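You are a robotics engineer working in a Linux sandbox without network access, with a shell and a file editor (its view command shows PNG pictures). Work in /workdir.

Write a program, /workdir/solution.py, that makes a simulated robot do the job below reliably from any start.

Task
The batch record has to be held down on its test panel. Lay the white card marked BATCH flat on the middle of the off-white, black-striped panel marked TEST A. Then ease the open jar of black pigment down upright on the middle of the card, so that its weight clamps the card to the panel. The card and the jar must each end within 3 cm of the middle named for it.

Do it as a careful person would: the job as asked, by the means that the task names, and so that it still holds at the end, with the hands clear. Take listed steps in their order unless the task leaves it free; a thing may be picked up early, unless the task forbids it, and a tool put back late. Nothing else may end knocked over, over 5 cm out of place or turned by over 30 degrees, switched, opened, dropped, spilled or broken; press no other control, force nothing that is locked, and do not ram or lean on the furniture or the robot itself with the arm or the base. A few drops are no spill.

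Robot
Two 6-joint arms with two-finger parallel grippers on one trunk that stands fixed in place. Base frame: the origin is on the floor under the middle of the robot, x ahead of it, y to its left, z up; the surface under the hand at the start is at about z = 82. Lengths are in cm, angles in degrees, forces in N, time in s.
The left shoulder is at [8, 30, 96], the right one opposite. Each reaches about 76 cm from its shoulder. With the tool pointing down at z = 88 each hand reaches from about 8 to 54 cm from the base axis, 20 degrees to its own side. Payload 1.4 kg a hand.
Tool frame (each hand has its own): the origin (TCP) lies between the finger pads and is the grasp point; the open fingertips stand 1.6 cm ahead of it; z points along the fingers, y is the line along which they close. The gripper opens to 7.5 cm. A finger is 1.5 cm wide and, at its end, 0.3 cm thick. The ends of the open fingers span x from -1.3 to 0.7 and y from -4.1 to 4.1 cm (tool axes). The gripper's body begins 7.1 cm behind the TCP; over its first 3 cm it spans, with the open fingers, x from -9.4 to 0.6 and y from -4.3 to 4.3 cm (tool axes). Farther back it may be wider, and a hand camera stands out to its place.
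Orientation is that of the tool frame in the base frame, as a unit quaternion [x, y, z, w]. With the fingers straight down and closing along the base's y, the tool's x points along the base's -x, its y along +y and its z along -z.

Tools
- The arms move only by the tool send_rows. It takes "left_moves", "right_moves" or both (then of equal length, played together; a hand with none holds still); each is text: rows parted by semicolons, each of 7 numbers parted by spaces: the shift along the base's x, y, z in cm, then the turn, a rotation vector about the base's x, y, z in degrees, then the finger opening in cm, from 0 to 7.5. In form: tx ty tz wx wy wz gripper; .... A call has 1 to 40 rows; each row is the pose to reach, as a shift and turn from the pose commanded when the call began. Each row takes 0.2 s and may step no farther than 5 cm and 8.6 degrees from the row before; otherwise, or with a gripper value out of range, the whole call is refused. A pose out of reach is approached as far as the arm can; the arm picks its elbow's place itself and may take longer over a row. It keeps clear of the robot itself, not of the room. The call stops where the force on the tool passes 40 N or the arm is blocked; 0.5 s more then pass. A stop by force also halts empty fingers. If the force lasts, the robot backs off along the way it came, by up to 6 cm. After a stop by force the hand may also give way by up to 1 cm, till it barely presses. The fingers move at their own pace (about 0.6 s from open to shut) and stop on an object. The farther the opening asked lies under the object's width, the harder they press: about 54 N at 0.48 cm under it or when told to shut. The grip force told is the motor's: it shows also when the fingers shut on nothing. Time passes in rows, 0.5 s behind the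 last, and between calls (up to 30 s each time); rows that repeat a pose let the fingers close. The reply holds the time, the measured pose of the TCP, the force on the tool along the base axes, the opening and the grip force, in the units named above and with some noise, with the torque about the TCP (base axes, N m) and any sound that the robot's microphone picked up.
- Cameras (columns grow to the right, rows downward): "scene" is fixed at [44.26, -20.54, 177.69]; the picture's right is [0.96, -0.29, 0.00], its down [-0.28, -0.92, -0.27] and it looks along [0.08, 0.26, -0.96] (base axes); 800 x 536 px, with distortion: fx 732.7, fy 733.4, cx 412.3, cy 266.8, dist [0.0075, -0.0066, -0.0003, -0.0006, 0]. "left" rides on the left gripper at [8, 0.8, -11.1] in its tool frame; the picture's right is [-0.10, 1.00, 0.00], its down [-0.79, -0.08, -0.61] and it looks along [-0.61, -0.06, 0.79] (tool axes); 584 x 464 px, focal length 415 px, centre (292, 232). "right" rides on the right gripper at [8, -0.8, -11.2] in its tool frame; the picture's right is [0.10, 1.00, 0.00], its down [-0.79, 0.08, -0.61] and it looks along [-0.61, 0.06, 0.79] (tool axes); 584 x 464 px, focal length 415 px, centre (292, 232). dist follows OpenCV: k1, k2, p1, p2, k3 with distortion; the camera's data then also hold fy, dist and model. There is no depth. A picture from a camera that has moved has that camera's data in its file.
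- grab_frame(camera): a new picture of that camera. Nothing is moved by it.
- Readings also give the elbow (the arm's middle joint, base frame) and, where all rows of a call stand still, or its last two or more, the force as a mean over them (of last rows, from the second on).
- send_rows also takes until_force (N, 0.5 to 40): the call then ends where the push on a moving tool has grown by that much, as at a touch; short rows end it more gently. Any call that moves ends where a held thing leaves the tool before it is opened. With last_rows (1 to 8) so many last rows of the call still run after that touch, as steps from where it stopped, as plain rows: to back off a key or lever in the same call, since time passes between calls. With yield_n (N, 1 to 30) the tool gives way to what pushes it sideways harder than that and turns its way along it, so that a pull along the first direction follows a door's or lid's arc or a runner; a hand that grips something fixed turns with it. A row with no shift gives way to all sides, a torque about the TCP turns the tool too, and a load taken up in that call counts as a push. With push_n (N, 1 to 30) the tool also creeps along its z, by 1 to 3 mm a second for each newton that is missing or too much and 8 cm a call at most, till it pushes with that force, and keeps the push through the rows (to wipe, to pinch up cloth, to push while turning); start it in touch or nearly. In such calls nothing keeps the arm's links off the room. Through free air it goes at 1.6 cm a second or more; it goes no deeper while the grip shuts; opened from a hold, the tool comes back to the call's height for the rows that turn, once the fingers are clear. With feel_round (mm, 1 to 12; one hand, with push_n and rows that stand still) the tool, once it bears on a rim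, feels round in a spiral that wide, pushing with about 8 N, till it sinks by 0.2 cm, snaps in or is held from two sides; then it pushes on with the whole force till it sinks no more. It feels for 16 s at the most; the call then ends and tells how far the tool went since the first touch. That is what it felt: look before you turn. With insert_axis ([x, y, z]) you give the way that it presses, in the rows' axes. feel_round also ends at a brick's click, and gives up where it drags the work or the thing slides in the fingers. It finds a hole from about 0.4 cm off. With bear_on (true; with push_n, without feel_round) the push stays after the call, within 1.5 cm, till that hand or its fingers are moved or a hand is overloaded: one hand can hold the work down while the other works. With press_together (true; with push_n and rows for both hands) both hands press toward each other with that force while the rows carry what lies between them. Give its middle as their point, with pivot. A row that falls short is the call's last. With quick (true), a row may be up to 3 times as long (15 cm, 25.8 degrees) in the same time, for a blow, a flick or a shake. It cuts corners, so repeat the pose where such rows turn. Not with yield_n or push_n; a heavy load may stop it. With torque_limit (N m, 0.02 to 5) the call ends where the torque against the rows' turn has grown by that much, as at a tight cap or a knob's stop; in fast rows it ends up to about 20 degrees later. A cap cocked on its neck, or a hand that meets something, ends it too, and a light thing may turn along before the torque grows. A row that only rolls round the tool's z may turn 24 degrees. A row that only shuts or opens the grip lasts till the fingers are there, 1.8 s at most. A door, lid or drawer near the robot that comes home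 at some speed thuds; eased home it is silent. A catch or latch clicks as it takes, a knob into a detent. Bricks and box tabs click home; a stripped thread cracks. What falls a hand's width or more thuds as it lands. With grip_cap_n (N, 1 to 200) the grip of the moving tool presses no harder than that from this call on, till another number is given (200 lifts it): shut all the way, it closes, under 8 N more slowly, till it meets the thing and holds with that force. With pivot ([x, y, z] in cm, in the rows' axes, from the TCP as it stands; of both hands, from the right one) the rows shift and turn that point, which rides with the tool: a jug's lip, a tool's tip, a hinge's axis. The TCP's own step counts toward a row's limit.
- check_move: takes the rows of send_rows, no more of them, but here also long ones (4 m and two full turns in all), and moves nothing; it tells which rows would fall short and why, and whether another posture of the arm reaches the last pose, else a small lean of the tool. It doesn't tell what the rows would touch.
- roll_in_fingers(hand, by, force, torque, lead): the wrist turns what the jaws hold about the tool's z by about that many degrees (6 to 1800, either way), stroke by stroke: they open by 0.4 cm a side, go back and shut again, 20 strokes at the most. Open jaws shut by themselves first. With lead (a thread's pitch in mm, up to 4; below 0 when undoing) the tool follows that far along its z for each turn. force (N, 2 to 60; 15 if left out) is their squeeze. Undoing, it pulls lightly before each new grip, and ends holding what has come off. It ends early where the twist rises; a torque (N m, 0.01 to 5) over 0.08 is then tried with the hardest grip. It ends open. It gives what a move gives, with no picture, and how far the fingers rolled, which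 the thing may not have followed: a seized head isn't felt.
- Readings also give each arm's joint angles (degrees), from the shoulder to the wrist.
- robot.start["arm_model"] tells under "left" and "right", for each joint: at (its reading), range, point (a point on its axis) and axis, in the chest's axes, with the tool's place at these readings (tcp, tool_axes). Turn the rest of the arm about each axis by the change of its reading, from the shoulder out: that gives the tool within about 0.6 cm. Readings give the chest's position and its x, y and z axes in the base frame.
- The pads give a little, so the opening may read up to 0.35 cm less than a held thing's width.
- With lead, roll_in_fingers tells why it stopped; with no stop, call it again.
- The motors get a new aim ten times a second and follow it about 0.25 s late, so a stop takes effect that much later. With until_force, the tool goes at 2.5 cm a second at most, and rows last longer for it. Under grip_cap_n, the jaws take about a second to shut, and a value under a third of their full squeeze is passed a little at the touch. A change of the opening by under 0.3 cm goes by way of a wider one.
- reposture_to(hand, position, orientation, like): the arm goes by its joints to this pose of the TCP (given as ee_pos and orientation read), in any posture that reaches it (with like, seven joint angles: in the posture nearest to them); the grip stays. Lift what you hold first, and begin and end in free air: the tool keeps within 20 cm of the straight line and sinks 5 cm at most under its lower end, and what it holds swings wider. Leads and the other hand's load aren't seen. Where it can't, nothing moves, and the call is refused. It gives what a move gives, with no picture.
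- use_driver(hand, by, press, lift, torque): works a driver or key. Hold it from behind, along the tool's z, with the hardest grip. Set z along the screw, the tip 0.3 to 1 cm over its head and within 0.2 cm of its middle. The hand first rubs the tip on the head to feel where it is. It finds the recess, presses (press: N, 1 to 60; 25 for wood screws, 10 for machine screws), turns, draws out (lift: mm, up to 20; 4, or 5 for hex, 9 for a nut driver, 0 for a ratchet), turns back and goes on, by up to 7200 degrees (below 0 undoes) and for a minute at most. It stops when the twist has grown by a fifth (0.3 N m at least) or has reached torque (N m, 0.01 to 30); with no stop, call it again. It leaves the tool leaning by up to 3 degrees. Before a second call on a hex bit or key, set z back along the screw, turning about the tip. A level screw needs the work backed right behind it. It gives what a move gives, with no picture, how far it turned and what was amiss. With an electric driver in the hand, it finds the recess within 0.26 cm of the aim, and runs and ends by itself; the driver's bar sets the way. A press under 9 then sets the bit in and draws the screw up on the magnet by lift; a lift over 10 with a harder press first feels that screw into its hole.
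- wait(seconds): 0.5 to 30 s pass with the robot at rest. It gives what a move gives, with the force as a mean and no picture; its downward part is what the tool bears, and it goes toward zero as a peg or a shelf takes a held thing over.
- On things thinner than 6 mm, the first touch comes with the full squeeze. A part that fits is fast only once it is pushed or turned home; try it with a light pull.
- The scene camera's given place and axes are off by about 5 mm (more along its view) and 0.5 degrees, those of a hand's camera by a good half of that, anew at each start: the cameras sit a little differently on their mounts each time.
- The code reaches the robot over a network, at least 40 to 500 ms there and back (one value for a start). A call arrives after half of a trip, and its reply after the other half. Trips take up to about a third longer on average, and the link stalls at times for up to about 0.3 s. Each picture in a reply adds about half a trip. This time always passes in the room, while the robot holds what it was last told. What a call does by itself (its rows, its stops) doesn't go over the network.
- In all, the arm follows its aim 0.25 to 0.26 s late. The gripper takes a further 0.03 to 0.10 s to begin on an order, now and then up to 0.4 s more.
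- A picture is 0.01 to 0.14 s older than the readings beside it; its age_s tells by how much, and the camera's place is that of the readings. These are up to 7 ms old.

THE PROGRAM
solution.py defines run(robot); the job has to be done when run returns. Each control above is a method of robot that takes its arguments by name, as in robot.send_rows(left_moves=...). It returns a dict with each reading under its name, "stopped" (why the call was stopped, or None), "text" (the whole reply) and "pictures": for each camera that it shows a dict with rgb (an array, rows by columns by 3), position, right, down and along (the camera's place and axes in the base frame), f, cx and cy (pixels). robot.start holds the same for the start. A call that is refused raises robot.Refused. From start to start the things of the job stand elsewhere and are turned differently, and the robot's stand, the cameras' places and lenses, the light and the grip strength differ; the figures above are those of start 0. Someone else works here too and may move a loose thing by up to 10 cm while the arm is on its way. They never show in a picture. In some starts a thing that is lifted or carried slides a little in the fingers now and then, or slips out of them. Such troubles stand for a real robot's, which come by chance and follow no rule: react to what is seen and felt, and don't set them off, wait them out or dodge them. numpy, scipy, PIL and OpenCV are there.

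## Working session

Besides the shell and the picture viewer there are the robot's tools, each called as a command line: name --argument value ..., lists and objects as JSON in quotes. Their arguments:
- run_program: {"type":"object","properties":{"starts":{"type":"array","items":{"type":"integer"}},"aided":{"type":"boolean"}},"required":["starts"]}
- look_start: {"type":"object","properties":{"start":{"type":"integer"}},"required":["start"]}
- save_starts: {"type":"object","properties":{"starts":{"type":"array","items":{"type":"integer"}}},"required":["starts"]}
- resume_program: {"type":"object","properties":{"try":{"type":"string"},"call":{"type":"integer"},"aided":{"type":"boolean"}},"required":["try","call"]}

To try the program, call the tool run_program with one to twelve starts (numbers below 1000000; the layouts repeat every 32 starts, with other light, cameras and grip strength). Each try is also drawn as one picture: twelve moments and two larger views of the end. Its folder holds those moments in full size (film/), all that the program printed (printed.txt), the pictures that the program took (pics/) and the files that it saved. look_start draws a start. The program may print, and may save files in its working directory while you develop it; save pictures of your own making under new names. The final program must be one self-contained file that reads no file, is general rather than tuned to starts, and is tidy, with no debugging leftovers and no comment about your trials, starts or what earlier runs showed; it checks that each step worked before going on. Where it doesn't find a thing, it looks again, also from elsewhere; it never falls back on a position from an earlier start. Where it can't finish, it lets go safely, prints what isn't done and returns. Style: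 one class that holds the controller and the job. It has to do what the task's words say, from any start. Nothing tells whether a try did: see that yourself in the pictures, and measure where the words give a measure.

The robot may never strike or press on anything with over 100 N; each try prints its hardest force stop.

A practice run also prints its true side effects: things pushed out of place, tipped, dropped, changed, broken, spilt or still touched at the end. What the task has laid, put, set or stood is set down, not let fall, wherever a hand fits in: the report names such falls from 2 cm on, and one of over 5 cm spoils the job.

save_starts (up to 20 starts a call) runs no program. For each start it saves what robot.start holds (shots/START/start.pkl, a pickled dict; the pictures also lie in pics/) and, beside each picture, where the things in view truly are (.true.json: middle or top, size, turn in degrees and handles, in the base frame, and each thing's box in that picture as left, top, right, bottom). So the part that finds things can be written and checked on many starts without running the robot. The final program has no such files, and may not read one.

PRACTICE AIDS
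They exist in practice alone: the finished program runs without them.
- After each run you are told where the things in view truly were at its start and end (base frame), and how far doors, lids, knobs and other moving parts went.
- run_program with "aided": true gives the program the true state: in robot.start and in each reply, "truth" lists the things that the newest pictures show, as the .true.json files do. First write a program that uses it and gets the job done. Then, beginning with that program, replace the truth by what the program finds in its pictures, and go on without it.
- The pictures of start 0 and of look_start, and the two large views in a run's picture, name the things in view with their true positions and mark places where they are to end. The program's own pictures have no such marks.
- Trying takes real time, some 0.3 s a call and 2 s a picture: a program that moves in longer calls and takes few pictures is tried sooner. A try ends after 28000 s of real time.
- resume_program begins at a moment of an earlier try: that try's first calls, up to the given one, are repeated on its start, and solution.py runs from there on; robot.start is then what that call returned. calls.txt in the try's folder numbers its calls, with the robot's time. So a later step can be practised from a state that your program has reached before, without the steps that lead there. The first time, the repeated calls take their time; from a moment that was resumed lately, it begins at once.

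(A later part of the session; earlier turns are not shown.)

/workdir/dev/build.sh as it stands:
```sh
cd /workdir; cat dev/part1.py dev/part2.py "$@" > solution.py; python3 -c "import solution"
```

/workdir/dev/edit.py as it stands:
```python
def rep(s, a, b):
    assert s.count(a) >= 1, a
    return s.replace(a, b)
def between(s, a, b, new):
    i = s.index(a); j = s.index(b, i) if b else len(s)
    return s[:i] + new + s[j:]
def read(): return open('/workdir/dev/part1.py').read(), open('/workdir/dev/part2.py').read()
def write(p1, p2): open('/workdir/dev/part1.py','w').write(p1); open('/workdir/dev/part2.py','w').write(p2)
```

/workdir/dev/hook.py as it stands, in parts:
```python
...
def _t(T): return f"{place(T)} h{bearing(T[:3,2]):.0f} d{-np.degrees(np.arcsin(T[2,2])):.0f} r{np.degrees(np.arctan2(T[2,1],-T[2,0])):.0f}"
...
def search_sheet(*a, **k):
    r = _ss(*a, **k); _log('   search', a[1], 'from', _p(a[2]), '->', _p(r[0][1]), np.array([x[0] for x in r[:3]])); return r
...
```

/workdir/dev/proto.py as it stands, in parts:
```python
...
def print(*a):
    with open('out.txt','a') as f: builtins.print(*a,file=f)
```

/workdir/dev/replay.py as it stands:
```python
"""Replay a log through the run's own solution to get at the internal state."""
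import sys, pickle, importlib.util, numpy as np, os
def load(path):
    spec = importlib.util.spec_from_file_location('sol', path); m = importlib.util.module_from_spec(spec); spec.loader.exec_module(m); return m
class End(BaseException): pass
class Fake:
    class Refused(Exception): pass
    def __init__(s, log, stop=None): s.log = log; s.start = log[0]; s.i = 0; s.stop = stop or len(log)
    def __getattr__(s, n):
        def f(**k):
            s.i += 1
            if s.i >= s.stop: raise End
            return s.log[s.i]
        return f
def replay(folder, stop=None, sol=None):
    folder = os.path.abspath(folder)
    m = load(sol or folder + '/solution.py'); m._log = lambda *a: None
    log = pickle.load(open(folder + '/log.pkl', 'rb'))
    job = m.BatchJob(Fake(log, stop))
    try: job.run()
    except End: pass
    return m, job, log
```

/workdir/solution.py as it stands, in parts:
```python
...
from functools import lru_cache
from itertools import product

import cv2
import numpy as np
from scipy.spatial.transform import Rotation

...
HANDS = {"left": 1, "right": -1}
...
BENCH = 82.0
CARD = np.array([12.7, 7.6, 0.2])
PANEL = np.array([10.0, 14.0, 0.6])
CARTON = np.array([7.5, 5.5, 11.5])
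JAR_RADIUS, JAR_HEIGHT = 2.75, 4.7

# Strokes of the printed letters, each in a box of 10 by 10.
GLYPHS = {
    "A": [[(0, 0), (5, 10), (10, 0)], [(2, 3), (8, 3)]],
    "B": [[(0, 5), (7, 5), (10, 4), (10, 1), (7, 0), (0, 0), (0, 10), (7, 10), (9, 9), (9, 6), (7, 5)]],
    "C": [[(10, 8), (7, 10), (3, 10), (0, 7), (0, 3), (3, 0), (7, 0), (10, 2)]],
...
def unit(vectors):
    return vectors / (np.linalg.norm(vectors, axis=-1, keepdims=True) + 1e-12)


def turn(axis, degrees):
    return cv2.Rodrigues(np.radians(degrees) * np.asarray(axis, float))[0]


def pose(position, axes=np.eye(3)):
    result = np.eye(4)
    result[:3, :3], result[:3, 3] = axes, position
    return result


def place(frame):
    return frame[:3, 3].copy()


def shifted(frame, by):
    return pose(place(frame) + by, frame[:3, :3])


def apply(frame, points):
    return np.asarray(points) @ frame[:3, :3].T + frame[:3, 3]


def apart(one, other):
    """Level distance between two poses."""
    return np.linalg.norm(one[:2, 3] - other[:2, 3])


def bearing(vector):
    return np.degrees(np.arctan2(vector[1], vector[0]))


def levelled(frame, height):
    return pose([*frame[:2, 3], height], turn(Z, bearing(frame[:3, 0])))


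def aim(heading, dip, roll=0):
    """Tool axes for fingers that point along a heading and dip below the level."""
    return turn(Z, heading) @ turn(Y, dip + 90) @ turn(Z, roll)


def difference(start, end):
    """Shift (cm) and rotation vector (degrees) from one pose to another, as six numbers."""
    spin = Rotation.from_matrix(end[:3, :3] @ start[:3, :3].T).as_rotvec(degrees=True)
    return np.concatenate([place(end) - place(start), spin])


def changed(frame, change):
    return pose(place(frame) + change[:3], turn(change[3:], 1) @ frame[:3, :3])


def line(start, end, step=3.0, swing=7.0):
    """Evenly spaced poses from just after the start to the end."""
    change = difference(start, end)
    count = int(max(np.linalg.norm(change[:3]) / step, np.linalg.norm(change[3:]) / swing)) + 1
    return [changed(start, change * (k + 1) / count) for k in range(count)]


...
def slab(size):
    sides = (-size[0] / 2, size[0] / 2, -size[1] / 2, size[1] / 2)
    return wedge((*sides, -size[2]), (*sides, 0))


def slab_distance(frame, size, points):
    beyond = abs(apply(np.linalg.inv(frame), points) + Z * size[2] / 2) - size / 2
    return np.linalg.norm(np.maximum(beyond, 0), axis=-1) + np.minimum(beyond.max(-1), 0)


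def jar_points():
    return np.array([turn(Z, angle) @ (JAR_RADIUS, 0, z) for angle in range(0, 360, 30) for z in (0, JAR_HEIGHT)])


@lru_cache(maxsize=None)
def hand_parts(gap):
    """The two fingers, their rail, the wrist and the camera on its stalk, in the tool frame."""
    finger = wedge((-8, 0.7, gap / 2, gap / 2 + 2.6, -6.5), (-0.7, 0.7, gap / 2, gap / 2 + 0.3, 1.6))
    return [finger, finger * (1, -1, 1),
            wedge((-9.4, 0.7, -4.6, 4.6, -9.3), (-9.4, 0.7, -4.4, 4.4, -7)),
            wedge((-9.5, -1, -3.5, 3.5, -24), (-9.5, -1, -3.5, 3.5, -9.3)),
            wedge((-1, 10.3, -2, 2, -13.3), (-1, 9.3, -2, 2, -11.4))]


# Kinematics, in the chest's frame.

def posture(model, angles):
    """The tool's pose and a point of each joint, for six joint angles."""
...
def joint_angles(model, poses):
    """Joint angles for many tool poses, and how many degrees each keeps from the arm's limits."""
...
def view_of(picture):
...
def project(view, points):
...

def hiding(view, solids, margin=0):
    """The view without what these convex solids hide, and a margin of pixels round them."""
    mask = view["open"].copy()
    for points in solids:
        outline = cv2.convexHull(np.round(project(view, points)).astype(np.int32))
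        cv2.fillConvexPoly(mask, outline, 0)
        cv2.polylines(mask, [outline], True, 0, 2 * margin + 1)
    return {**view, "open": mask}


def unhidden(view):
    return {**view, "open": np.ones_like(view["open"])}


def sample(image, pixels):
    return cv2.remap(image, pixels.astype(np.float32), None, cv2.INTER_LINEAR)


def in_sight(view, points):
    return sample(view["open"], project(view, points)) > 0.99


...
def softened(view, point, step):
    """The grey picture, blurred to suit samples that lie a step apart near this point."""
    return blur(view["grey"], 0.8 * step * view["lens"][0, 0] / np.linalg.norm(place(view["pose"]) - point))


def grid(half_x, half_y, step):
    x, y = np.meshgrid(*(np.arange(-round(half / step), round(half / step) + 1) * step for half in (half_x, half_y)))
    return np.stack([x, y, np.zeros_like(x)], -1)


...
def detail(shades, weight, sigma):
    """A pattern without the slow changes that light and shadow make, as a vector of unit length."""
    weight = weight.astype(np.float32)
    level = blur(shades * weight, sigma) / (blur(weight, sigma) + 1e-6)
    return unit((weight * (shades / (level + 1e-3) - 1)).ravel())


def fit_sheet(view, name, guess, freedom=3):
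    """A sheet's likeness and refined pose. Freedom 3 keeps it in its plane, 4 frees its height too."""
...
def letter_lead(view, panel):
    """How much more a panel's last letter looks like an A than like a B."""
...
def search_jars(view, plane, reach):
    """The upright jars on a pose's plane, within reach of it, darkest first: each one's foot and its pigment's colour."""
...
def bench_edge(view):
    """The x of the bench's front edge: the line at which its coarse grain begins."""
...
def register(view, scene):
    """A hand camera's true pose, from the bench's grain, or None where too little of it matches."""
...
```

View /workdir/dev/v.jpg

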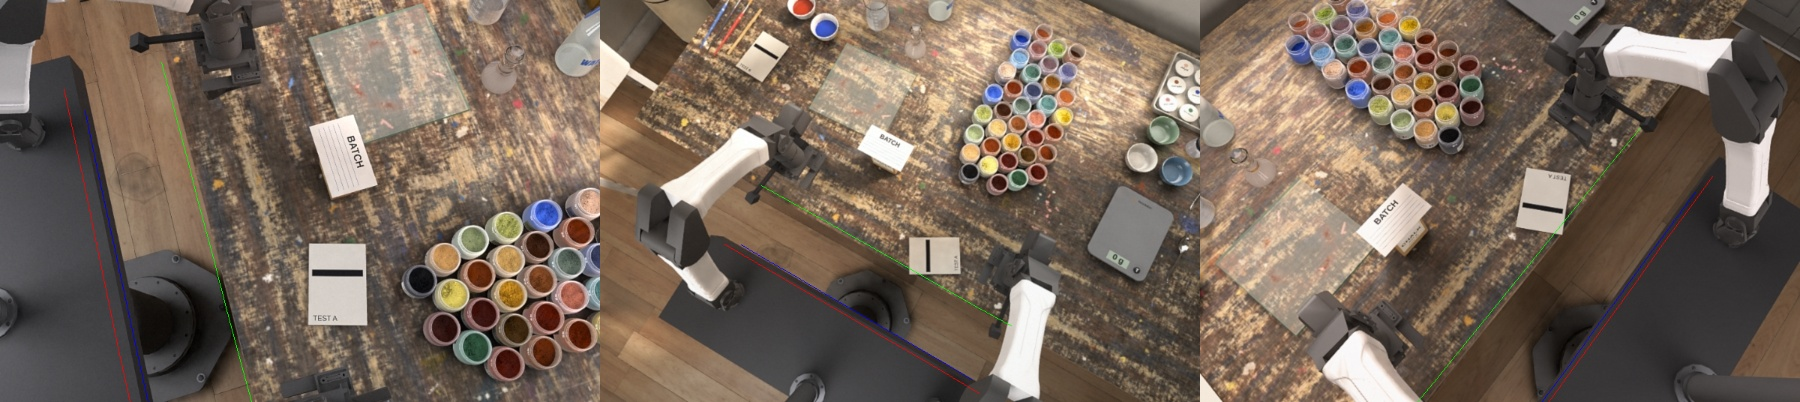

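```bash
cd /workdir/dev && cp part2.py part2_v2.py && cat > part2.py <<'EOF'
class BatchJob:
    """The controller and the job. A step that goes wrong raises RuntimeError, and the job looks afresh."""

    def __init__(self, robot):
        self.robot = robot
        self.now = robot.start
        self.models = robot.start["arm_model"]
        self.chest = pose(robot.start["chest position"], np.transpose(robot.start["chest axes"]))
        self.scene = view_of(robot.start["pictures"]["scene"])
        self.mount = {hand: inv(self.reading(hand)) @ view_of(robot.start["pictures"][hand])["pose"] for hand in HANDS}
        self.commanded = {hand: self.reading(hand) for hand in HANDS}
        self.gap = dict.fromkeys(HANDS, 7.5)
        self.interrupted = set()
        self.sightings = {hand: [] for hand in HANDS}
        self.offsets = {hand: np.zeros(12) for hand in HANDS}
        self.holder = self.held = self.grip = self.held_gap = None
        self.card = self.panel = self.jar = self.carton = self.jar_home = None
        self.card_handled = self.card_fell = self.face_down = False
        self.other_jars = np.empty((0, 3))
        self.edge = 0.0
        self.setbacks = []

    # Where the hands are.

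    def reading(self, hand):
        return pose(self.now[f"{hand}_ee_pos"], Rotation.from_quat(self.now[f"{hand}_orientation"]).as_matrix())

    def opening(self, hand):
        return self.now[f"{hand}_finger_gap"]

    def solve(self, hand, poses):
        return joint_angles(self.models[hand], inv(self.chest) @ np.array(poses))

    def room(self, hand, *poses):
        return self.solve(hand, poses)[1].min()

    def tool_at(self, hand, angles):
        return self.chest @ posture(self.models[hand], angles)[0]

    def facing(self, hand, frame):
        """The heading from a hand's shoulder to a pose."""
        return bearing(place(frame) - apply(self.chest, self.models[hand]["point"][0]))

    def error_slopes(self, hand, tool):
        """How a tool's true pose follows from six joint offsets and six offsets of the whole frame."""
        angles = self.solve(hand, [tool])[0][0]
        here = self.tool_at(hand, angles)
        return np.column_stack([difference(here, self.tool_at(hand, angles + d)) for d in np.eye(6)] + [np.eye(6)])

    def error(self, hand, tool):
        return self.error_slopes(hand, tool) @ self.offsets[hand]

    def tool(self, hand):
        return changed(self.reading(hand), self.error(hand, self.reading(hand)))

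    def calibrate(self, hand, camera):
        """Fit a hand's offsets to all true poses found for its camera; the newest counts most."""
        reading = self.reading(hand)
        seen = difference(reading, camera @ inv(self.mount[hand]))
        noise = np.repeat([0.3, 0.5], 3)
        self.sightings[hand].append(np.column_stack([self.error_slopes(hand, reading), seen]) / noise[:, None])
        spread = np.array([0.6, 0.6, 0.6, 1.5, 1.5, 2, 0.8, 0.8, 0.3, 0.4, 0.4, 0.4])
        rows = np.vstack([*self.sightings[hand], 2 * self.sightings[hand][-1], np.eye(12, 13) / spread[:, None]])
        self.offsets[hand] = np.linalg.lstsq(rows[:, :12], rows[:, 12], rcond=None)[0]

    # What is in the way.

    def parts(self, hand):
        return hand_parts(round(self.opening(hand), 1))

    def load(self, hand):
        """What a hand holds, as a list of no or one solid in the tool frame."""
        return [apply(self.grip, SOLIDS[self.held])] if hand == self.holder else []

    def arm_solids(self, hand, tool):
        joints = apply(self.chest, posture(self.models[hand], self.solve(hand, [tool])[0][0])[1])
        cube = 4.0 * np.array(list(product((-1, 1), repeat=3)))
        links = [np.vstack([one + cube, other + cube]) for one, other in zip(joints[1:4], joints[2:5])]
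        return links + [apply(tool, part) for part in self.parts(hand) + self.load(hand)]

    def solids(self, *names):
        """The solids of those named things that stand at a known place."""
        return [apply(getattr(self, name), SOLIDS[name]) for name in names
                if getattr(self, name) is not None and name != self.held]

    def distance_to_things(self, points, with_jar=True):
        jars = self.other_jars
        if with_jar and self.solids("jar"):
            jars = np.vstack([jars, place(self.jar)])
        offset = points[:, None] - jars
        beyond = np.maximum(np.hypot(offset[..., 0], offset[..., 1]) - JAR_RADIUS, offset[..., 2] - JAR_HEIGHT)
        boxes = [slab_distance(frame, size, points).min()
                 for frame, size in ((self.panel, PANEL), (self.carton, CARTON)) if frame is not None]
        return min([beyond.min(initial=np.inf), *boxes])

    def clearance(self, tool, parts, with_jar=True):
        """The least distance of these parts of a hand from the bench, the things on it and the robot's trunk."""
        points = apply(tool, np.vstack(parts))
        x, z = points[:, 0], points[:, 2]
        return min(np.maximum(z - BENCH, self.edge - x).min(), np.maximum(z - TRUNK_TOP, x - TRUNK_FRONT).min(),
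                   self.distance_to_things(points, with_jar))

    def free_space(self, hand, tool):
        """The clearance of a hand as it is now, with its load, counting the card too."""
        parts = self.parts(hand) + self.load(hand)
        least = self.clearance(tool, parts)
        if self.solids("card"):
            least = min(least, slab_distance(self.card, CARD, apply(tool, np.vstack(parts))).min())
        return least

    # Moving.

    def send(self, hand, targets, gaps):
        """Command poses in terms of the readings, one row each, and check how the call went."""
        for first in range(0, len(targets), 40):
            batch = list(zip(targets, gaps))[first:first + 40]
            rows = [[*difference(self.commanded[hand], target), gap] for target, gap in batch]
            text = "; ".join(" ".join(f"{value:.3f}" for value in row) for row in rows)
            self.now = self.robot.send_rows(**{f"{hand}_moves": text})
            self.commanded[hand], self.gap[hand] = batch[-1]
            lag = difference(self.commanded[hand], self.reading(hand))
            trouble = self.now["stopped"]
            if not trouble and (np.linalg.norm(lag[:3]) > 4 or np.linalg.norm(lag[3:]) > 12):
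                trouble = "it fell short of its aim"
            if trouble:
                self.commanded[hand] = self.reading(hand)
                self.interrupted.add(hand)
            if hand == self.holder and self.has_slipped():
                self.lose()
            if trouble:
                raise RuntimeError(f"the {hand} hand stopped: {trouble}")

    def follow(self, hand, path):
        targets = [self.commanded[hand]]
        for tool in path:
            targets += line(targets[-1], changed(tool, -self.error(hand, tool)), 4.5, 8)
        targets = targets[1:] + targets[-1:]
        self.send(hand, targets, [self.gap[hand]] * len(targets))

    def go(self, hand, goal, step=1.5):
        self.follow(hand, line(self.tool(hand), goal, step, 4))

    def nudge(self, hand, by):
        """Shift the commanded pose, keeping whatever lead it has on the soft joints."""
        targets = line(self.commanded[hand], shifted(self.commanded[hand], by), 0.6)
        self.send(hand, targets, [self.gap[hand]] * len(targets))

    def settle(self, hand, goal, tolerance=0.25):
        """Take up the lag that the joints' friction leaves."""
        for _ in range(3):
            miss = place(goal) - place(self.tool(hand))
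            if np.linalg.norm(miss) < tolerance:
                return
            self.nudge(hand, np.clip(miss, -1, 1))
        if np.linalg.norm(place(goal) - place(self.tool(hand))) > tolerance + 0.7:
            raise RuntimeError(f"the {hand} hand does not get to its place")

    def touch_down(self, hand, goal):
        """Ease down to a pose, and on in small steps till the tool stops sinking."""
        self.go(hand, shifted(goal, 0.6 * Z), 0.5)
        stalled = 0
        while self.tool(hand)[2, 3] > goal[2, 3] - 2:
            before = self.tool(hand)[2, 3]
            self.nudge(hand, -0.35 * Z)
            height = self.tool(hand)[2, 3]
            stalled = stalled + 1 if before - height < 0.12 else 0
            if stalled >= (1 if height < goal[2, 3] + 0.4 else 3):
                return
        raise RuntimeError(f"the {hand} hand felt nothing under it")

    def arc(self, hand, start, end):
        """Poses along which all joints turn evenly."""
        first, last = self.solve(hand, [start, end])[0]
        count = int(np.linalg.norm((last - first) * [1.5, 1.5, 1, 1, 1, 1]) / 6) + 2
        return [self.tool_at(hand, angles) for angles in np.linspace(first, last, count)[1:]]

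    def route(self, hand, goal):
        """A clear path to a pose, or None. A held jar stays upright and goes round things before over them."""
        start = self.tool(hand)
        detours = [[]]
        if hand == self.holder:
            middle = changed(start, difference(start, goal) / 2)
            detours += [[spot] for far in (5, 10, 15) for spot in around(middle, far, 45)]
        for rise, back in product((4, 8, 14, 20), (0, 5, 10)):
            up, over = (shifted(end, rise * Z - back * toward(self.facing(hand, end))) for end in (start, goal))
            detours += [[up], [over], [up, over]]
        ends = [(place(end), self.free_space(hand, end)) for end in (start, goal)]

        def clear(tool):
            needed = min(space - 0.3 + 0.2 * np.linalg.norm(place(tool) - end) for end, space in ends)
            return self.free_space(hand, tool) > min(needed, 2.2)

        for detour in detours:
            if detour and self.room(hand, *detour) < 3:
                continue
            stops, path = [start, *detour, goal], []
            for one, other in zip(stops, stops[1:]):
                path += line(one, other, 2, 4) if self.held == "jar" else self.arc(hand, one, other)
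            if self.room(hand, *path) > min(1, self.room(hand, start) - 1) and all(map(clear, path)):
                return path
        return None

    def travel(self, hand, goals):
        """Go to the first of these poses that is in reach and has a clear way to it."""
        for goal in goals:
            if self.room(hand, goal) > 4 and self.free_space(hand, goal) > 1.2:
                path = self.route(hand, goal)
                if path:
                    self.follow(hand, path)
                    return goal
        raise RuntimeError(f"the {hand} hand has no clear way")

    def park(self, hand):
        """Swing an arm out to its side, clear of the work and of the scene camera's view."""
        side = HANDS[hand]
        goal = pose([28, 55 * side, BENCH + 22], aim(48 * side, 70))
        if apart(self.tool(hand), goal) > 5:
            if self.tool(hand)[2, 3] < BENCH + 10:
                self.travel(hand, [shifted(self.tool(hand), 9 * Z - back * X) for back in (0, 3, 6, -3, 10)] + [goal])
            self.travel(hand, [goal])
        if hand in self.interrupted:
            # After a stop the pose that the rows count from is not known exactly; this call sets it anew.
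            self.interrupted.remove(hand)
            self.commanded[hand] = self.reading(hand)
            position, orientation, angles = (list(self.now[f"{hand}_{key}"])
                                             for key in ("ee_pos", "orientation", "joint angles"))
            self.now = self.robot.reposture_to(hand=hand, position=position, orientation=orientation, like=angles)

    # Holding.

    def set_gap(self, hand, gap, rows=1):
        if gap != self.gap[hand] or abs(gap - self.opening(hand)) > 0.4:
            gaps = [*np.linspace(self.opening(hand), gap, rows + 1)[1:].clip(0, 7.5), gap, gap]
            self.send(hand, [self.commanded[hand]] * len(gaps), gaps)

    def take(self, hand, name):
        grip, gap = inv(self.tool(hand)) @ getattr(self, name), self.gap[hand]
        self.set_gap(hand, 0.0, 4)
        low, high = GRIP_WIDTHS[name]
        if not low < self.opening(hand) < high:
            self.set_gap(hand, gap)
            self.go(hand, self.tool(hand) @ pose(-5 * Z))
            raise RuntimeError(f"the fingers missed the {name}")
        self.holder, self.held, self.held_gap = hand, name, self.opening(hand)
        self.grip = shifted(grip, -grip[1, 3] * Y)

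    def has_slipped(self):
        """The card hardly shows in the opening, but its loss also stops the call."""
        gap = self.opening(self.holder)
        if self.held == "card":
            return bool(self.now["stopped"]) and gap < max(self.held_gap - 0.02, 0.015)
        return gap < GRIP_WIDTHS["jar"][0]

    def lose(self):
        name = self.held
        self.card_fell |= name == "card"
        self.leave(BENCH)
        raise RuntimeError(f"the {name} is not in the fingers")

    def leave(self, height):
        """Note that the held thing is let go, to lie level at this height."""
        setattr(self, self.held, levelled(self.tool(self.holder) @ self.grip, height))
        self.holder = self.held = None

    # Looking.

    def look(self, camera):
        view = view_of(self.robot.grab_frame(camera=camera)["pictures"][camera])
        if camera == "scene":
            return hiding(view, [solid for hand in HANDS for solid in self.arm_solids(hand, self.tool(hand))], 8)
        view = hiding(view, [apply(self.reading(camera), part) for part in self.parts(camera)[:3] + self.load(camera)])
        view["pose"] = self.tool(camera) @ self.mount[camera]
        things = self.solids(*SOLIDS) + [SOLIDS["jar"] + foot for foot in self.other_jars]
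        true_pose = register(hiding(view, things, 4), hiding(self.scene, things, 2))
        if true_pose is not None and apart(true_pose, view["pose"]) < 5:
            self.calibrate(camera, true_pose)
        return {**view, "pose": self.tool(camera) @ self.mount[camera]}

    def look_at(self, hand, thing, heading, dip, roll, distance):
        """Look at a thing with a hand camera, past the fingers, with the tool about at these angles."""
        sight = unit(np.array([-0.33 * np.sign(roll), -0.2, 1]))
        goals = []
        for farther, steeper, aside in product((0, 5, 10), (0, 10, -10, 20, 30), (0, 15, -15, 30, -30)):
            axes = aim(heading + aside, dip + steeper, roll)
            goals.append(pose(place(thing) - axes @ apply(self.mount[hand], sight * (distance + farther)), axes))
        self.travel(hand, goals)
        return self.look(hand)

    def sight_in(self, hand, thing, *stance):
        """Look at a thing. If too little bench shows to calibrate the hand, look at bare bench first."""
        known = len(self.sightings[hand])
        view = self.look_at(hand, thing, *stance)
        if len(self.sightings[hand]) > known:
            return view
        for y in (0, 15, -15):
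            if len(self.sightings[hand]) == known:
                spot = shifted(WORK, y * HANDS[hand] * Y - 7 * X)
                self.look_at(hand, spot, self.facing(hand, spot), 70, 0, 38)
        return self.look_at(hand, thing, *stance)

    def look_past(self, hand, near, points, share):
        """Look with the scene camera, with the hand as close to a pose as leaves a share of these points in sight."""
        def cost(spot):
            over_floor = hand == self.holder and (spot @ self.grip)[0, 3] < self.edge + 6
            return apart(spot, near) + 0.2 * apart(spot, here) + 20 * over_floor

        def shows(spot):
            return in_sight(hiding(unhidden(self.scene), self.arm_solids(hand, spot), 10), points).sum() > needed

        here, needed = self.tool(hand), share * in_sight(unhidden(self.scene), points).sum()
        spots = [shifted(spot, max(far - 16, 0) * Z / 2)
                 for far in (3, 6, 9, 12, 16, 20, 25, 32) for spot in around(near, far, 30)]
        self.travel(hand, filter(shows, sorted([near, *spots], key=cost)))
        return self.look("scene")

    def find_again(self, hand, near, name):
        """With a hand close by, see that a thing is still there; if it is not, clear more and more of the view."""
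        thing = getattr(self, name)
        find, size, share = {"jar": (self.find_jar, (6, 6, 3), 0.98), "card": (self.find_card, CARD, 0.9),
                             "panel": (self.find_panel, PANEL, 0.65)}[name]
        for margin in (0, 4, 10):
            points = grid(size[0] / 2 + margin, size[1] / 2 + margin, 1) + size[2] * Z
            view = self.look_past(hand, near, apply(thing, points), 0.95 if margin else share)
            if find(view, thing, 16):
                return view
        raise RuntimeError(f"the {name} is not where it was")

    def level_under(self, frame, *sheets):
        """The height of the bench at a place, with those of the sheets that lie flat there."""
        level = BENCH
        for sheet, size in sheets:
            if sheet is not None and sheet[2, 3] < BENCH + 2:
                level += size[2] * all(abs(apply(inv(sheet), place(frame))[:2]) < size[:2] / 2)
        return level

    def find_jar(self, view, near, reach):
        """The black pigment is the darkest of all, and without hue."""
        jars = search_jars(view, pose([*near[:2, 3], BENCH]), reach)
        if not jars:
            return False
        foot, colour = jars[0]
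        if colour.max() > 0.45 * np.median(view["grey"]) or np.ptp(colour) > 0.3 * colour.max() + 2:
            return False
        others = np.reshape([other for other, _ in jars[1:]], (-1, 3))
        unseen = [old for old in self.other_jars if np.linalg.norm([foot, *others] - old, axis=1).min() > 4]
        self.other_jars = np.vstack([others, *unseen])
        level = self.level_under(pose(foot), (self.panel, PANEL), (self.card, CARD))
        self.jar = along_sight(view, pose(foot), level)
        if self.jar_home is None:
            self.jar_home = self.jar
        return True

    def find_card(self, view, near, reach):
        """The card lies on its carton, or low on the bench or the panel; the size of its print tells which."""
        view = hiding(view, self.solids("jar"), 3)
        high, low = levelled(near, BENCH + CARTON[2] + CARD[2]), levelled(near, BENCH + CARD[2])
        score, card = max((search_sheet(view, "BATCH", plane, reach, 4)[0] for plane in (high, low)),
                          key=lambda fit: fit[0])
        face = "BATCH"
        if score < 0.78 and self.card_fell:
            face, view = "BLANK", hiding(view, self.solids("panel"), 2)
            score, card = search_sheet(view, face, low, reach)[0]
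        if score < 0.78:
            return False
        if card[2, 3] < BENCH + 6:
            level = self.level_under(card, (self.panel, PANEL)) + CARD[2]
            card = fit_sheet(view, face, along_sight(view, card, level))[1]
        else:
            if view["pose"][2, 3] > card[2, 3] + 40:
                card = along_sight(view, card, high[2, 3])
            if not self.card_handled:
                self.carton = shifted(card, -CARD[2] * Z)
        self.card, self.face_down = card, face == "BLANK"
        return True

    def find_panel(self, view, near, reach):
        """The panel is told from its twin by its letter; once the card covers that, by its place."""
        view = hiding(view, self.solids("jar", "card", "carton"), 2)
        fits = search_sheet(view, "TEST A", levelled(near, BENCH + PANEL[2]), reach)
        panels = [panel for score, panel in fits if score > 0.77]
        if self.panel is None:
            leads = [letter_lead(view, panel) for panel in panels]
            panels = [panel for panel, lead in zip(panels, leads) if lead >= max(0.12, *leads)]
        else:
            panels = [panel for panel in panels if apart(panel, self.panel) < 16]
        if panels:
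            self.panel = panels[0]
        return bool(panels)

    def card_under_jar(self, view, before):
        """Whether the jar covers the card's print, and all round it looks as in an earlier scene picture."""
        if self.card is None or self.jar is None or apart(self.jar, self.card) > 7:
            return False
        points = apply(self.card, grid(CARD[0] / 2 + 0.6, CARD[1] / 2 + 0.6, 0.25))
        weight = in_sight(hiding(view, self.solids("jar"), 4), points)
        new, old = (detail(sample(softened(each, place(self.card), 0.25), project(each, points)), weight, 4)
                    for each in (view, before))
        return new @ old > 0.7

    def views(self):
        """The scene camera's view, twice, then the hand cameras' from over the bench."""
        yield self.scene
        yield self.look("scene")
        for hand, side in HANDS.items():
            for x, y in ((-10, 40), (7, 25), (-10, 15), (3, 0)):
                spot = shifted(WORK, x * X + y * side * Y)
                yield self.look_at(hand, spot, self.facing(hand, spot), 80, 0, 42)
            self.park(hand)

    def survey(self):
        """With both arms out of the way, find the jar, the card and the panel."""
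        for hand in HANDS:
            self.park(hand)
        before, self.scene = self.scene, self.look("scene")
        self.edge = bench_edge(self.scene)
        missing = {"jar": self.find_jar, "card": self.find_card, "panel": self.find_panel}
        for view in self.views():
            for name, find in list(missing.items()):
                known = getattr(self, name)
                if (known is not None and find(view, known, 12)
                        or name == "card" and view is self.scene and self.card_under_jar(view, before)
                        or find(view, WORK, 50)):
                    del missing[name]
            if not missing:
                break
        for hand in HANDS:
            self.park(hand)
        if missing:
            raise RuntimeError("cannot find the " + " or the ".join(missing))
        self.scene = hiding(self.scene, self.solids(*SOLIDS), 2)

    # Picking up and laying the card.

    def pinches(self):
        """Ways to pinch an end of the card that overhangs its carton: merit, grip and the tool's poses."""
        for (a, b), roll, heading in product(product((-1, 1), repeat=2), (90, -90), range(0, 91, 15)):
            way = toward(heading) * (-a, -b, 0)
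            tip = (CARD / 2 - (1.6, 2.7, 0)) * (a, b, -1)
            tool = self.card @ pose(tip - FINGERTIP * way, aim(bearing(way), 0, roll))
            space = self.clearance(tool, hand_parts(3.5))
            if space > 0.4:
                yield 10 * min(space, 1), inv(tool) @ self.card, [tool @ pose(-5 * Z), tool, shifted(tool, 3.5 * Z)]

    def scoops(self, card):
        """Ways to raise an end of the card that overhangs the bench on one finger, till it can be pinched."""
        if card[0, 0] < 0:
            card = card @ pose((0, 0, 0), turn(Z, 180))
        hinge = card @ pose(CARD * (0.5, 0, -1))
        for aside, side, dip in product((0, -2.2, 2.2), (1, -1), (28, 36)):
            axes = aim(bearing(card[:3, 0]), dip, 90 * side)
            end, finger = np.array([-CARD[0], aside, 0]), np.array([0, -2 * side, FINGERTIP - 2.5])
            tools = [pose(apply(hinge, turn(Y, tilt) @ end) - axes @ finger, axes) for tilt in range(-4, dip - 7, 4)]
            space = min(self.clearance(tool, hand_parts(4.0)) for tool in (tools[0], tools[-1]))
            if space > 0.8:
                raised = inv(axes) @ card[:3, :3] @ turn(Y, dip)
                grip = pose(finger * Z + raised @ (CARD[0] / 2, -aside, 0), raised @ turn(X, 180 * self.face_down))
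                yield 10 * min(space, 2) - dip, grip, [shifted(tools[0], -4.5 * card[:3, 0]), *tools]

    def laying(self, grip, heading, dip, last_dip):
        """Tool poses that rest the held card's far side on the panel, let its near side down, and draw away."""
        side = np.sign(grip[1, 2])
        axes, steep = aim(heading, dip, 90 * side), aim(heading, last_dip, 90 * side)
        card = apply(pose((0, 0, 0), axes) @ grip, np.array(list(product((-1, 1), (-1, 1), (-2,)))) * CARD / 2)
        rest = pose(place(self.panel) - [*card.mean(0)[:2], card[:, 2].min() - 0.15], axes)
        back, tip = -toward(heading), np.array([0, -1.8 * side, FINGERTIP])
        spot = [*(apply(rest, tip) + back)[:2], self.panel[2, 3] + 0.7]
        low = pose(spot - steep @ tip, steep)
        return rest, low, shifted(low, 4 * back)

    def layings(self, hand, grip):
        """The ways in reach to lay a card so held, with their merit: it is best lengthwise on the panel."""
        level = aim(0, 0, 90 * np.sign(grip[1, 2]))
        square = bearing(self.panel[:3, 1]) - bearing(level @ grip[:3, 0])
        choices = list(product(range(0, 360, 10), ((17, 42), (22, 42), (28, 45), (20, 30))))
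        ways = [self.laying(grip, square + skew, *dips) for skew, dips in choices]
        rooms = self.solve(hand, np.concatenate(ways))[1].reshape(len(ways), -1).min(1)
        return [(min(room, 15) - 0.4 * abs((skew + 90) % 180 - 90) - 0.5 * dips[0] + 0.5 * dips[1], way)
                for (skew, dips), way, room in zip(choices, ways, rooms) if room > 6]

    def can_lay(self, way):
        parts = hand_parts(3.0)
        return (self.clearance(way[0], parts) > 0.8 and min(self.clearance(tool, parts) for tool in way) > 0.5
                and min(self.clearance(shifted(tool, 2 * Z), parts) for tool in way) > 2)

    def plan_card(self, pickups, hands=HANDS):
        """The hand, the grip and the tool's poses of the best pickup after which the card can be laid, or None."""
        plans = []
        for (merit, grip, tools), hand in product(pickups, hands):
            room = self.room(hand, *tools)
            if room > 6:
                plans += [(merit + more + min(room, 15), way, (hand, grip, tools))
                          for more, way in self.layings(hand, grip)]
        plans.sort(key=lambda plan: -plan[0])
        return next((pickup for _, way, pickup in plans if self.can_lay(way)), None)

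    def plan_pinch(self, hands):
        plan = self.plan_card(self.pinches(), hands)
        if plan is None:
            raise RuntimeError("no hand can both pinch the card and lay it")
        return plan

    def pinch_card(self):
        hand, grip, tools = self.plan_pinch(HANDS)
        planned = self.card
        self.set_gap(hand, 1.0)
        view = self.sight_in(hand, self.card, bearing(tools[0][:3, 2]), 30, 90 * np.sign(grip[1, 2]), 24)
        if not self.find_card(view, self.card, 12) or np.linalg.norm(place(self.card) - place(planned)) > 3:
            raise RuntimeError("the card is not where it was")
        before, pinch, lifted = (self.card @ inv(planned) @ tool for tool in tools)
        self.set_gap(hand, 3.5)
        self.settle(hand, self.travel(hand, [before, before @ pose(-2 * Z)]), 0.4)
        self.card_handled = True
        self.go(hand, pinch, 1.0)
        self.settle(hand, pinch)
        self.take(hand, "card")
        self.go(hand, lifted, 0.8)

    def scoop_card(self, hand, grip, tools):
        planned = self.card
        self.set_gap(hand, 4.0)
        self.sight_in(hand, shifted(self.card, 10 * X), self.facing(hand, self.card), 70, 0, 34)
        self.find_again(hand, shifted(tools[0], 6 * Z), "card")
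        if apart(self.card, planned) > 0.6:
            raise RuntimeError("the card has been moved")
        self.settle(hand, self.travel(hand, [shifted(tools[0], (place(tools[0]) - place(tools[1])) / 3 + Z)]), 0.4)
        self.follow(hand, line(tools[0], tools[1], 0.8))
        self.settle(hand, tools[1])
        self.follow(hand, tools[2:])
        self.card = self.tool(hand) @ grip
        self.take(hand, "card")
        self.go(hand, shifted(tools[-1], 3 * Z + 3 * X), 0.8)

    def check_pinch(self, hand, scene):
        """See how the card sits in the fingers. If it lies elsewhere, it is not held."""
        bare = hiding(unhidden(scene), self.arm_solids(hand, self.tool(hand))[:-1], 4)
        score, card = search_sheet(bare, "BATCH", self.tool(hand) @ self.grip, 8)[0]
        if score > 0.75 and slab_distance(card, CARD, apply(self.tool(hand), FINGERTIP * Z)) < 1:
            self.grip = inv(self.tool(hand)) @ card
            self.card_fell = self.face_down = False
        elif self.find_card(bare, WORK, 50):
            self.lose()

    def plan_laying(self, hand):
        here = self.tool(hand)
        ways = sorted(self.layings(hand, self.grip),
                      key=lambda item: 0.03 * np.linalg.norm(difference(here, item[1][0])[3:]) - item[0])
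        for _, way in ways:
            if self.can_lay(way):
                return way
        raise RuntimeError("the card cannot be laid on the panel from this grip")

    def lay_card(self):
        hand = self.holder
        rest = self.plan_laying(hand)[0]
        self.look_at(hand, self.panel, bearing(rest[:3, 2]), 40, 90 * np.sign(self.grip[1, 2]), 30)
        self.check_pinch(hand, self.find_again(hand, shifted(rest, 4 * Z), "panel"))
        rest, low, away = self.plan_laying(hand)
        self.travel(hand, [shifted(rest, rise * Z) for rise in (4, 3, 2)])
        self.go(hand, rest, 0.8)
        self.settle(hand, rest, 0.35)
        self.leave(self.panel[2, 3] + CARD[2])
        self.set_gap(hand, 3.0, 5)
        self.follow(hand, line(rest, low, 0.5, 3) + line(low, away, 0.6))

    def return_card(self):
        """Put the held card back on its carton."""
        hand = self.holder
        if self.carton is None:
            raise RuntimeError("there is no carton to put the card back on")
        tools = [self.carton @ pose(CARD[2] * Z, turn(Z, yaw)) @ inv(self.grip) for yaw in (0, 180, 30, -30, 150, 210)]
        above = self.travel(hand, [shifted(tool, 3 * Z) for tool in tools if self.clearance(tool, hand_parts(3.5)) > 0])
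        self.go(hand, shifted(above, -3 * Z), 0.8)
        self.leave(self.carton[2, 3] + CARD[2])
        self.set_gap(hand, 3.5, 5)
        self.go(hand, self.tool(hand) @ pose(-6 * Z))

    # Sliding a card that lies flat.

    def slides(self, goal, onto_panel):
        """Paths along which the card can slide to a pose without running into anything."""
        def space(card):
            return self.distance_to_things(apply(levelled(card, BENCH + (3 if onto_panel else 0.3)), SOLIDS["card"]))

        needed = min(space(self.card) - 0.2, 1.0)
        for detour in [[]] + [[spot] for far in (8, 16) for spot in around(self.card, far, 45) if not onto_panel]:
            stops = [self.card, *detour, levelled(goal, self.card[2, 3])]
            path = [card for one, other in zip(stops, stops[1:]) for card in line(one, other, 0.8, 3)]
            if all(card[0, 3] > self.edge + 1.5 and space(card) > needed for card in path[::-2]):
                yield [self.card, *path]

    def slide_card(self, paths):
        """Draw the card along the first of these paths that a hand can follow, under two fingertips."""
        for path in paths:
            for dip, aside, hand in product((70, 55, 40), (0, 30, -30, 60, -60), HANDS):
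                axes = aim(self.facing(hand, self.card) + aside, dip)
                press = inv(self.card) @ pose(place(self.card) - axes @ (0.6, 0, FINGERTIP), axes)
                tools = [card @ press for card in path]
                if self.room(hand, *tools, shifted(tools[0], 4 * Z)) > 8 and all(
                        self.clearance(shifted(tool, 3 * Z), hand_parts(2.5)) > 1.5 for tool in tools[::2]):
                    return self.draw(hand, tools)
        raise RuntimeError("the card cannot be slid from where it lies")

    def draw(self, hand, tools):
        self.set_gap(hand, 2.5)
        self.sight_in(hand, self.card, self.facing(hand, self.card), 70, 0, 34)
        self.travel(hand, [shifted(tools[0], 4 * Z)])
        self.touch_down(hand, tools[0])
        lead = self.commanded[hand][2, 3] - self.reading(hand)[2, 3]
        sink = self.tool(hand)[2, 3] - tools[0][2, 3] + lead - 0.3
        self.follow(hand, [shifted(tool, sink * Z) for tool in tools])
        self.nudge(hand, np.clip(place(tools[-1]) - place(self.tool(hand)), -1, 1) * (1, 1, 0))
        self.card = levelled(self.tool(hand) @ inv(tools[0]) @ self.card, self.card[2, 3])
        self.go(hand, shifted(self.tool(hand), 5 * Z), 0.8)

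    def places_at_edge(self):
        """Poses at the bench's edge from which the card can be scooped up, the nearest first."""
        now = bearing(self.card[:3, 0])
        cards = [pose([self.edge + 2, y, BENCH + CARD[2]], turn(Z, now + (yaw - now + 90) % 180 - 90))
                 for y, yaw in product(range(-36, 37, 6), range(-60, 61, 15))]
        cards.sort(key=lambda card: apart(card, self.card) + 0.2 * abs(difference(self.card, card)[5]))
        return (card for card in cards
                if self.distance_to_things(apply(card, SOLIDS["card"])) > 2 and self.plan_card(self.scoops(card)))

    # The jar.

    def standing(self, hand, grip, spot):
        """The tool pose that best stands a jar so held on a spot, or None."""
        best, parts = (-np.inf, None), hand_parts(7.5)
        for yaw in range(-90, 91, 10):
            tool = pose(place(spot), turn(Z, yaw)) @ inv(grip)
            room = self.room(hand, tool, shifted(tool, 7 * Z - 2 * tool[:3, 2]))
            if room > 4 and self.clearance(tool, parts, False) > 0.3:
                space = self.clearance(shifted(tool, 3 * Z), parts, False)
                merit = min(room, 20) + 5 * min(space, 3) - 0.05 * abs(yaw)
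                if merit > best[0]:
                    best = merit, tool
        return best[1]

    def plan_jar(self, spot):
        """The hand and the tool pose that best grip the jar between its neighbours to stand it on a spot, or None."""
        choices = list(product(range(-90, 91, 6), range(27, 71, 4), (2.5, 3.1, 3.7)))
        tools = [pose(place(self.jar) + height * Z - 0.3 * toward(heading), aim(heading, dip))
                 for heading, dip, height in choices]
        plans = []
        for hand in HANDS:
            for (_, dip, height), tool, room in zip(choices, tools, self.solve(hand, tools)[1]):
                if room > 4:
                    fingers = self.clearance(shifted(tool, 1.5 * Z), hand_parts(7.5)[:2], False)
                    body = self.clearance(tool, hand_parts(7.5)[2:], False)
                    if self.clearance(tool, hand_parts(7.5)[:2], False) > -0.2 and body > 0.5:
                        merit = min(room, 12) + 15 * min(fingers, 1.2) + 8 * min(body, 2.5) - 0.2 * abs(dip - 50)
                        plans.append((merit - 6 * height, hand, tool))
        plans.sort(key=lambda plan: -plan[0])
        return next(((hand, tool) for _, hand, tool in plans
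                     if self.standing(hand, inv(tool) @ self.jar, spot) is not None), None)

    def pick_jar(self, hand, tool):
        heading, planned = bearing(tool[:3, 2]), self.jar
        back = -toward(heading)
        self.set_gap(hand, 7.5)
        self.sight_in(hand, shifted(self.jar, 5 * back), heading, 70, 0, 30)
        self.find_again(hand, shifted(tool, 6 * back + 5 * Z), "jar")
        if apart(self.jar, planned) > 1:
            raise RuntimeError("the jar has been moved")
        tool = shifted(tool, place(self.jar) - place(planned))
        self.settle(hand, self.travel(hand, [shifted(tool, 5 * back + rise * Z) for rise in (2, 4, 6)]), 0.4)
        self.go(hand, tool, 0.8)
        self.settle(hand, tool)
        self.take(hand, "jar")
        lifted = shifted(tool, 1.5 * back + (BENCH + 4 - self.jar[2, 3]) * Z)
        self.go(hand, lifted, 0.8)
        for _ in range(4):
            if self.tool(hand)[2, 3] < lifted[2, 3] - 1.5:
                self.nudge(hand, 0.5 * Z)

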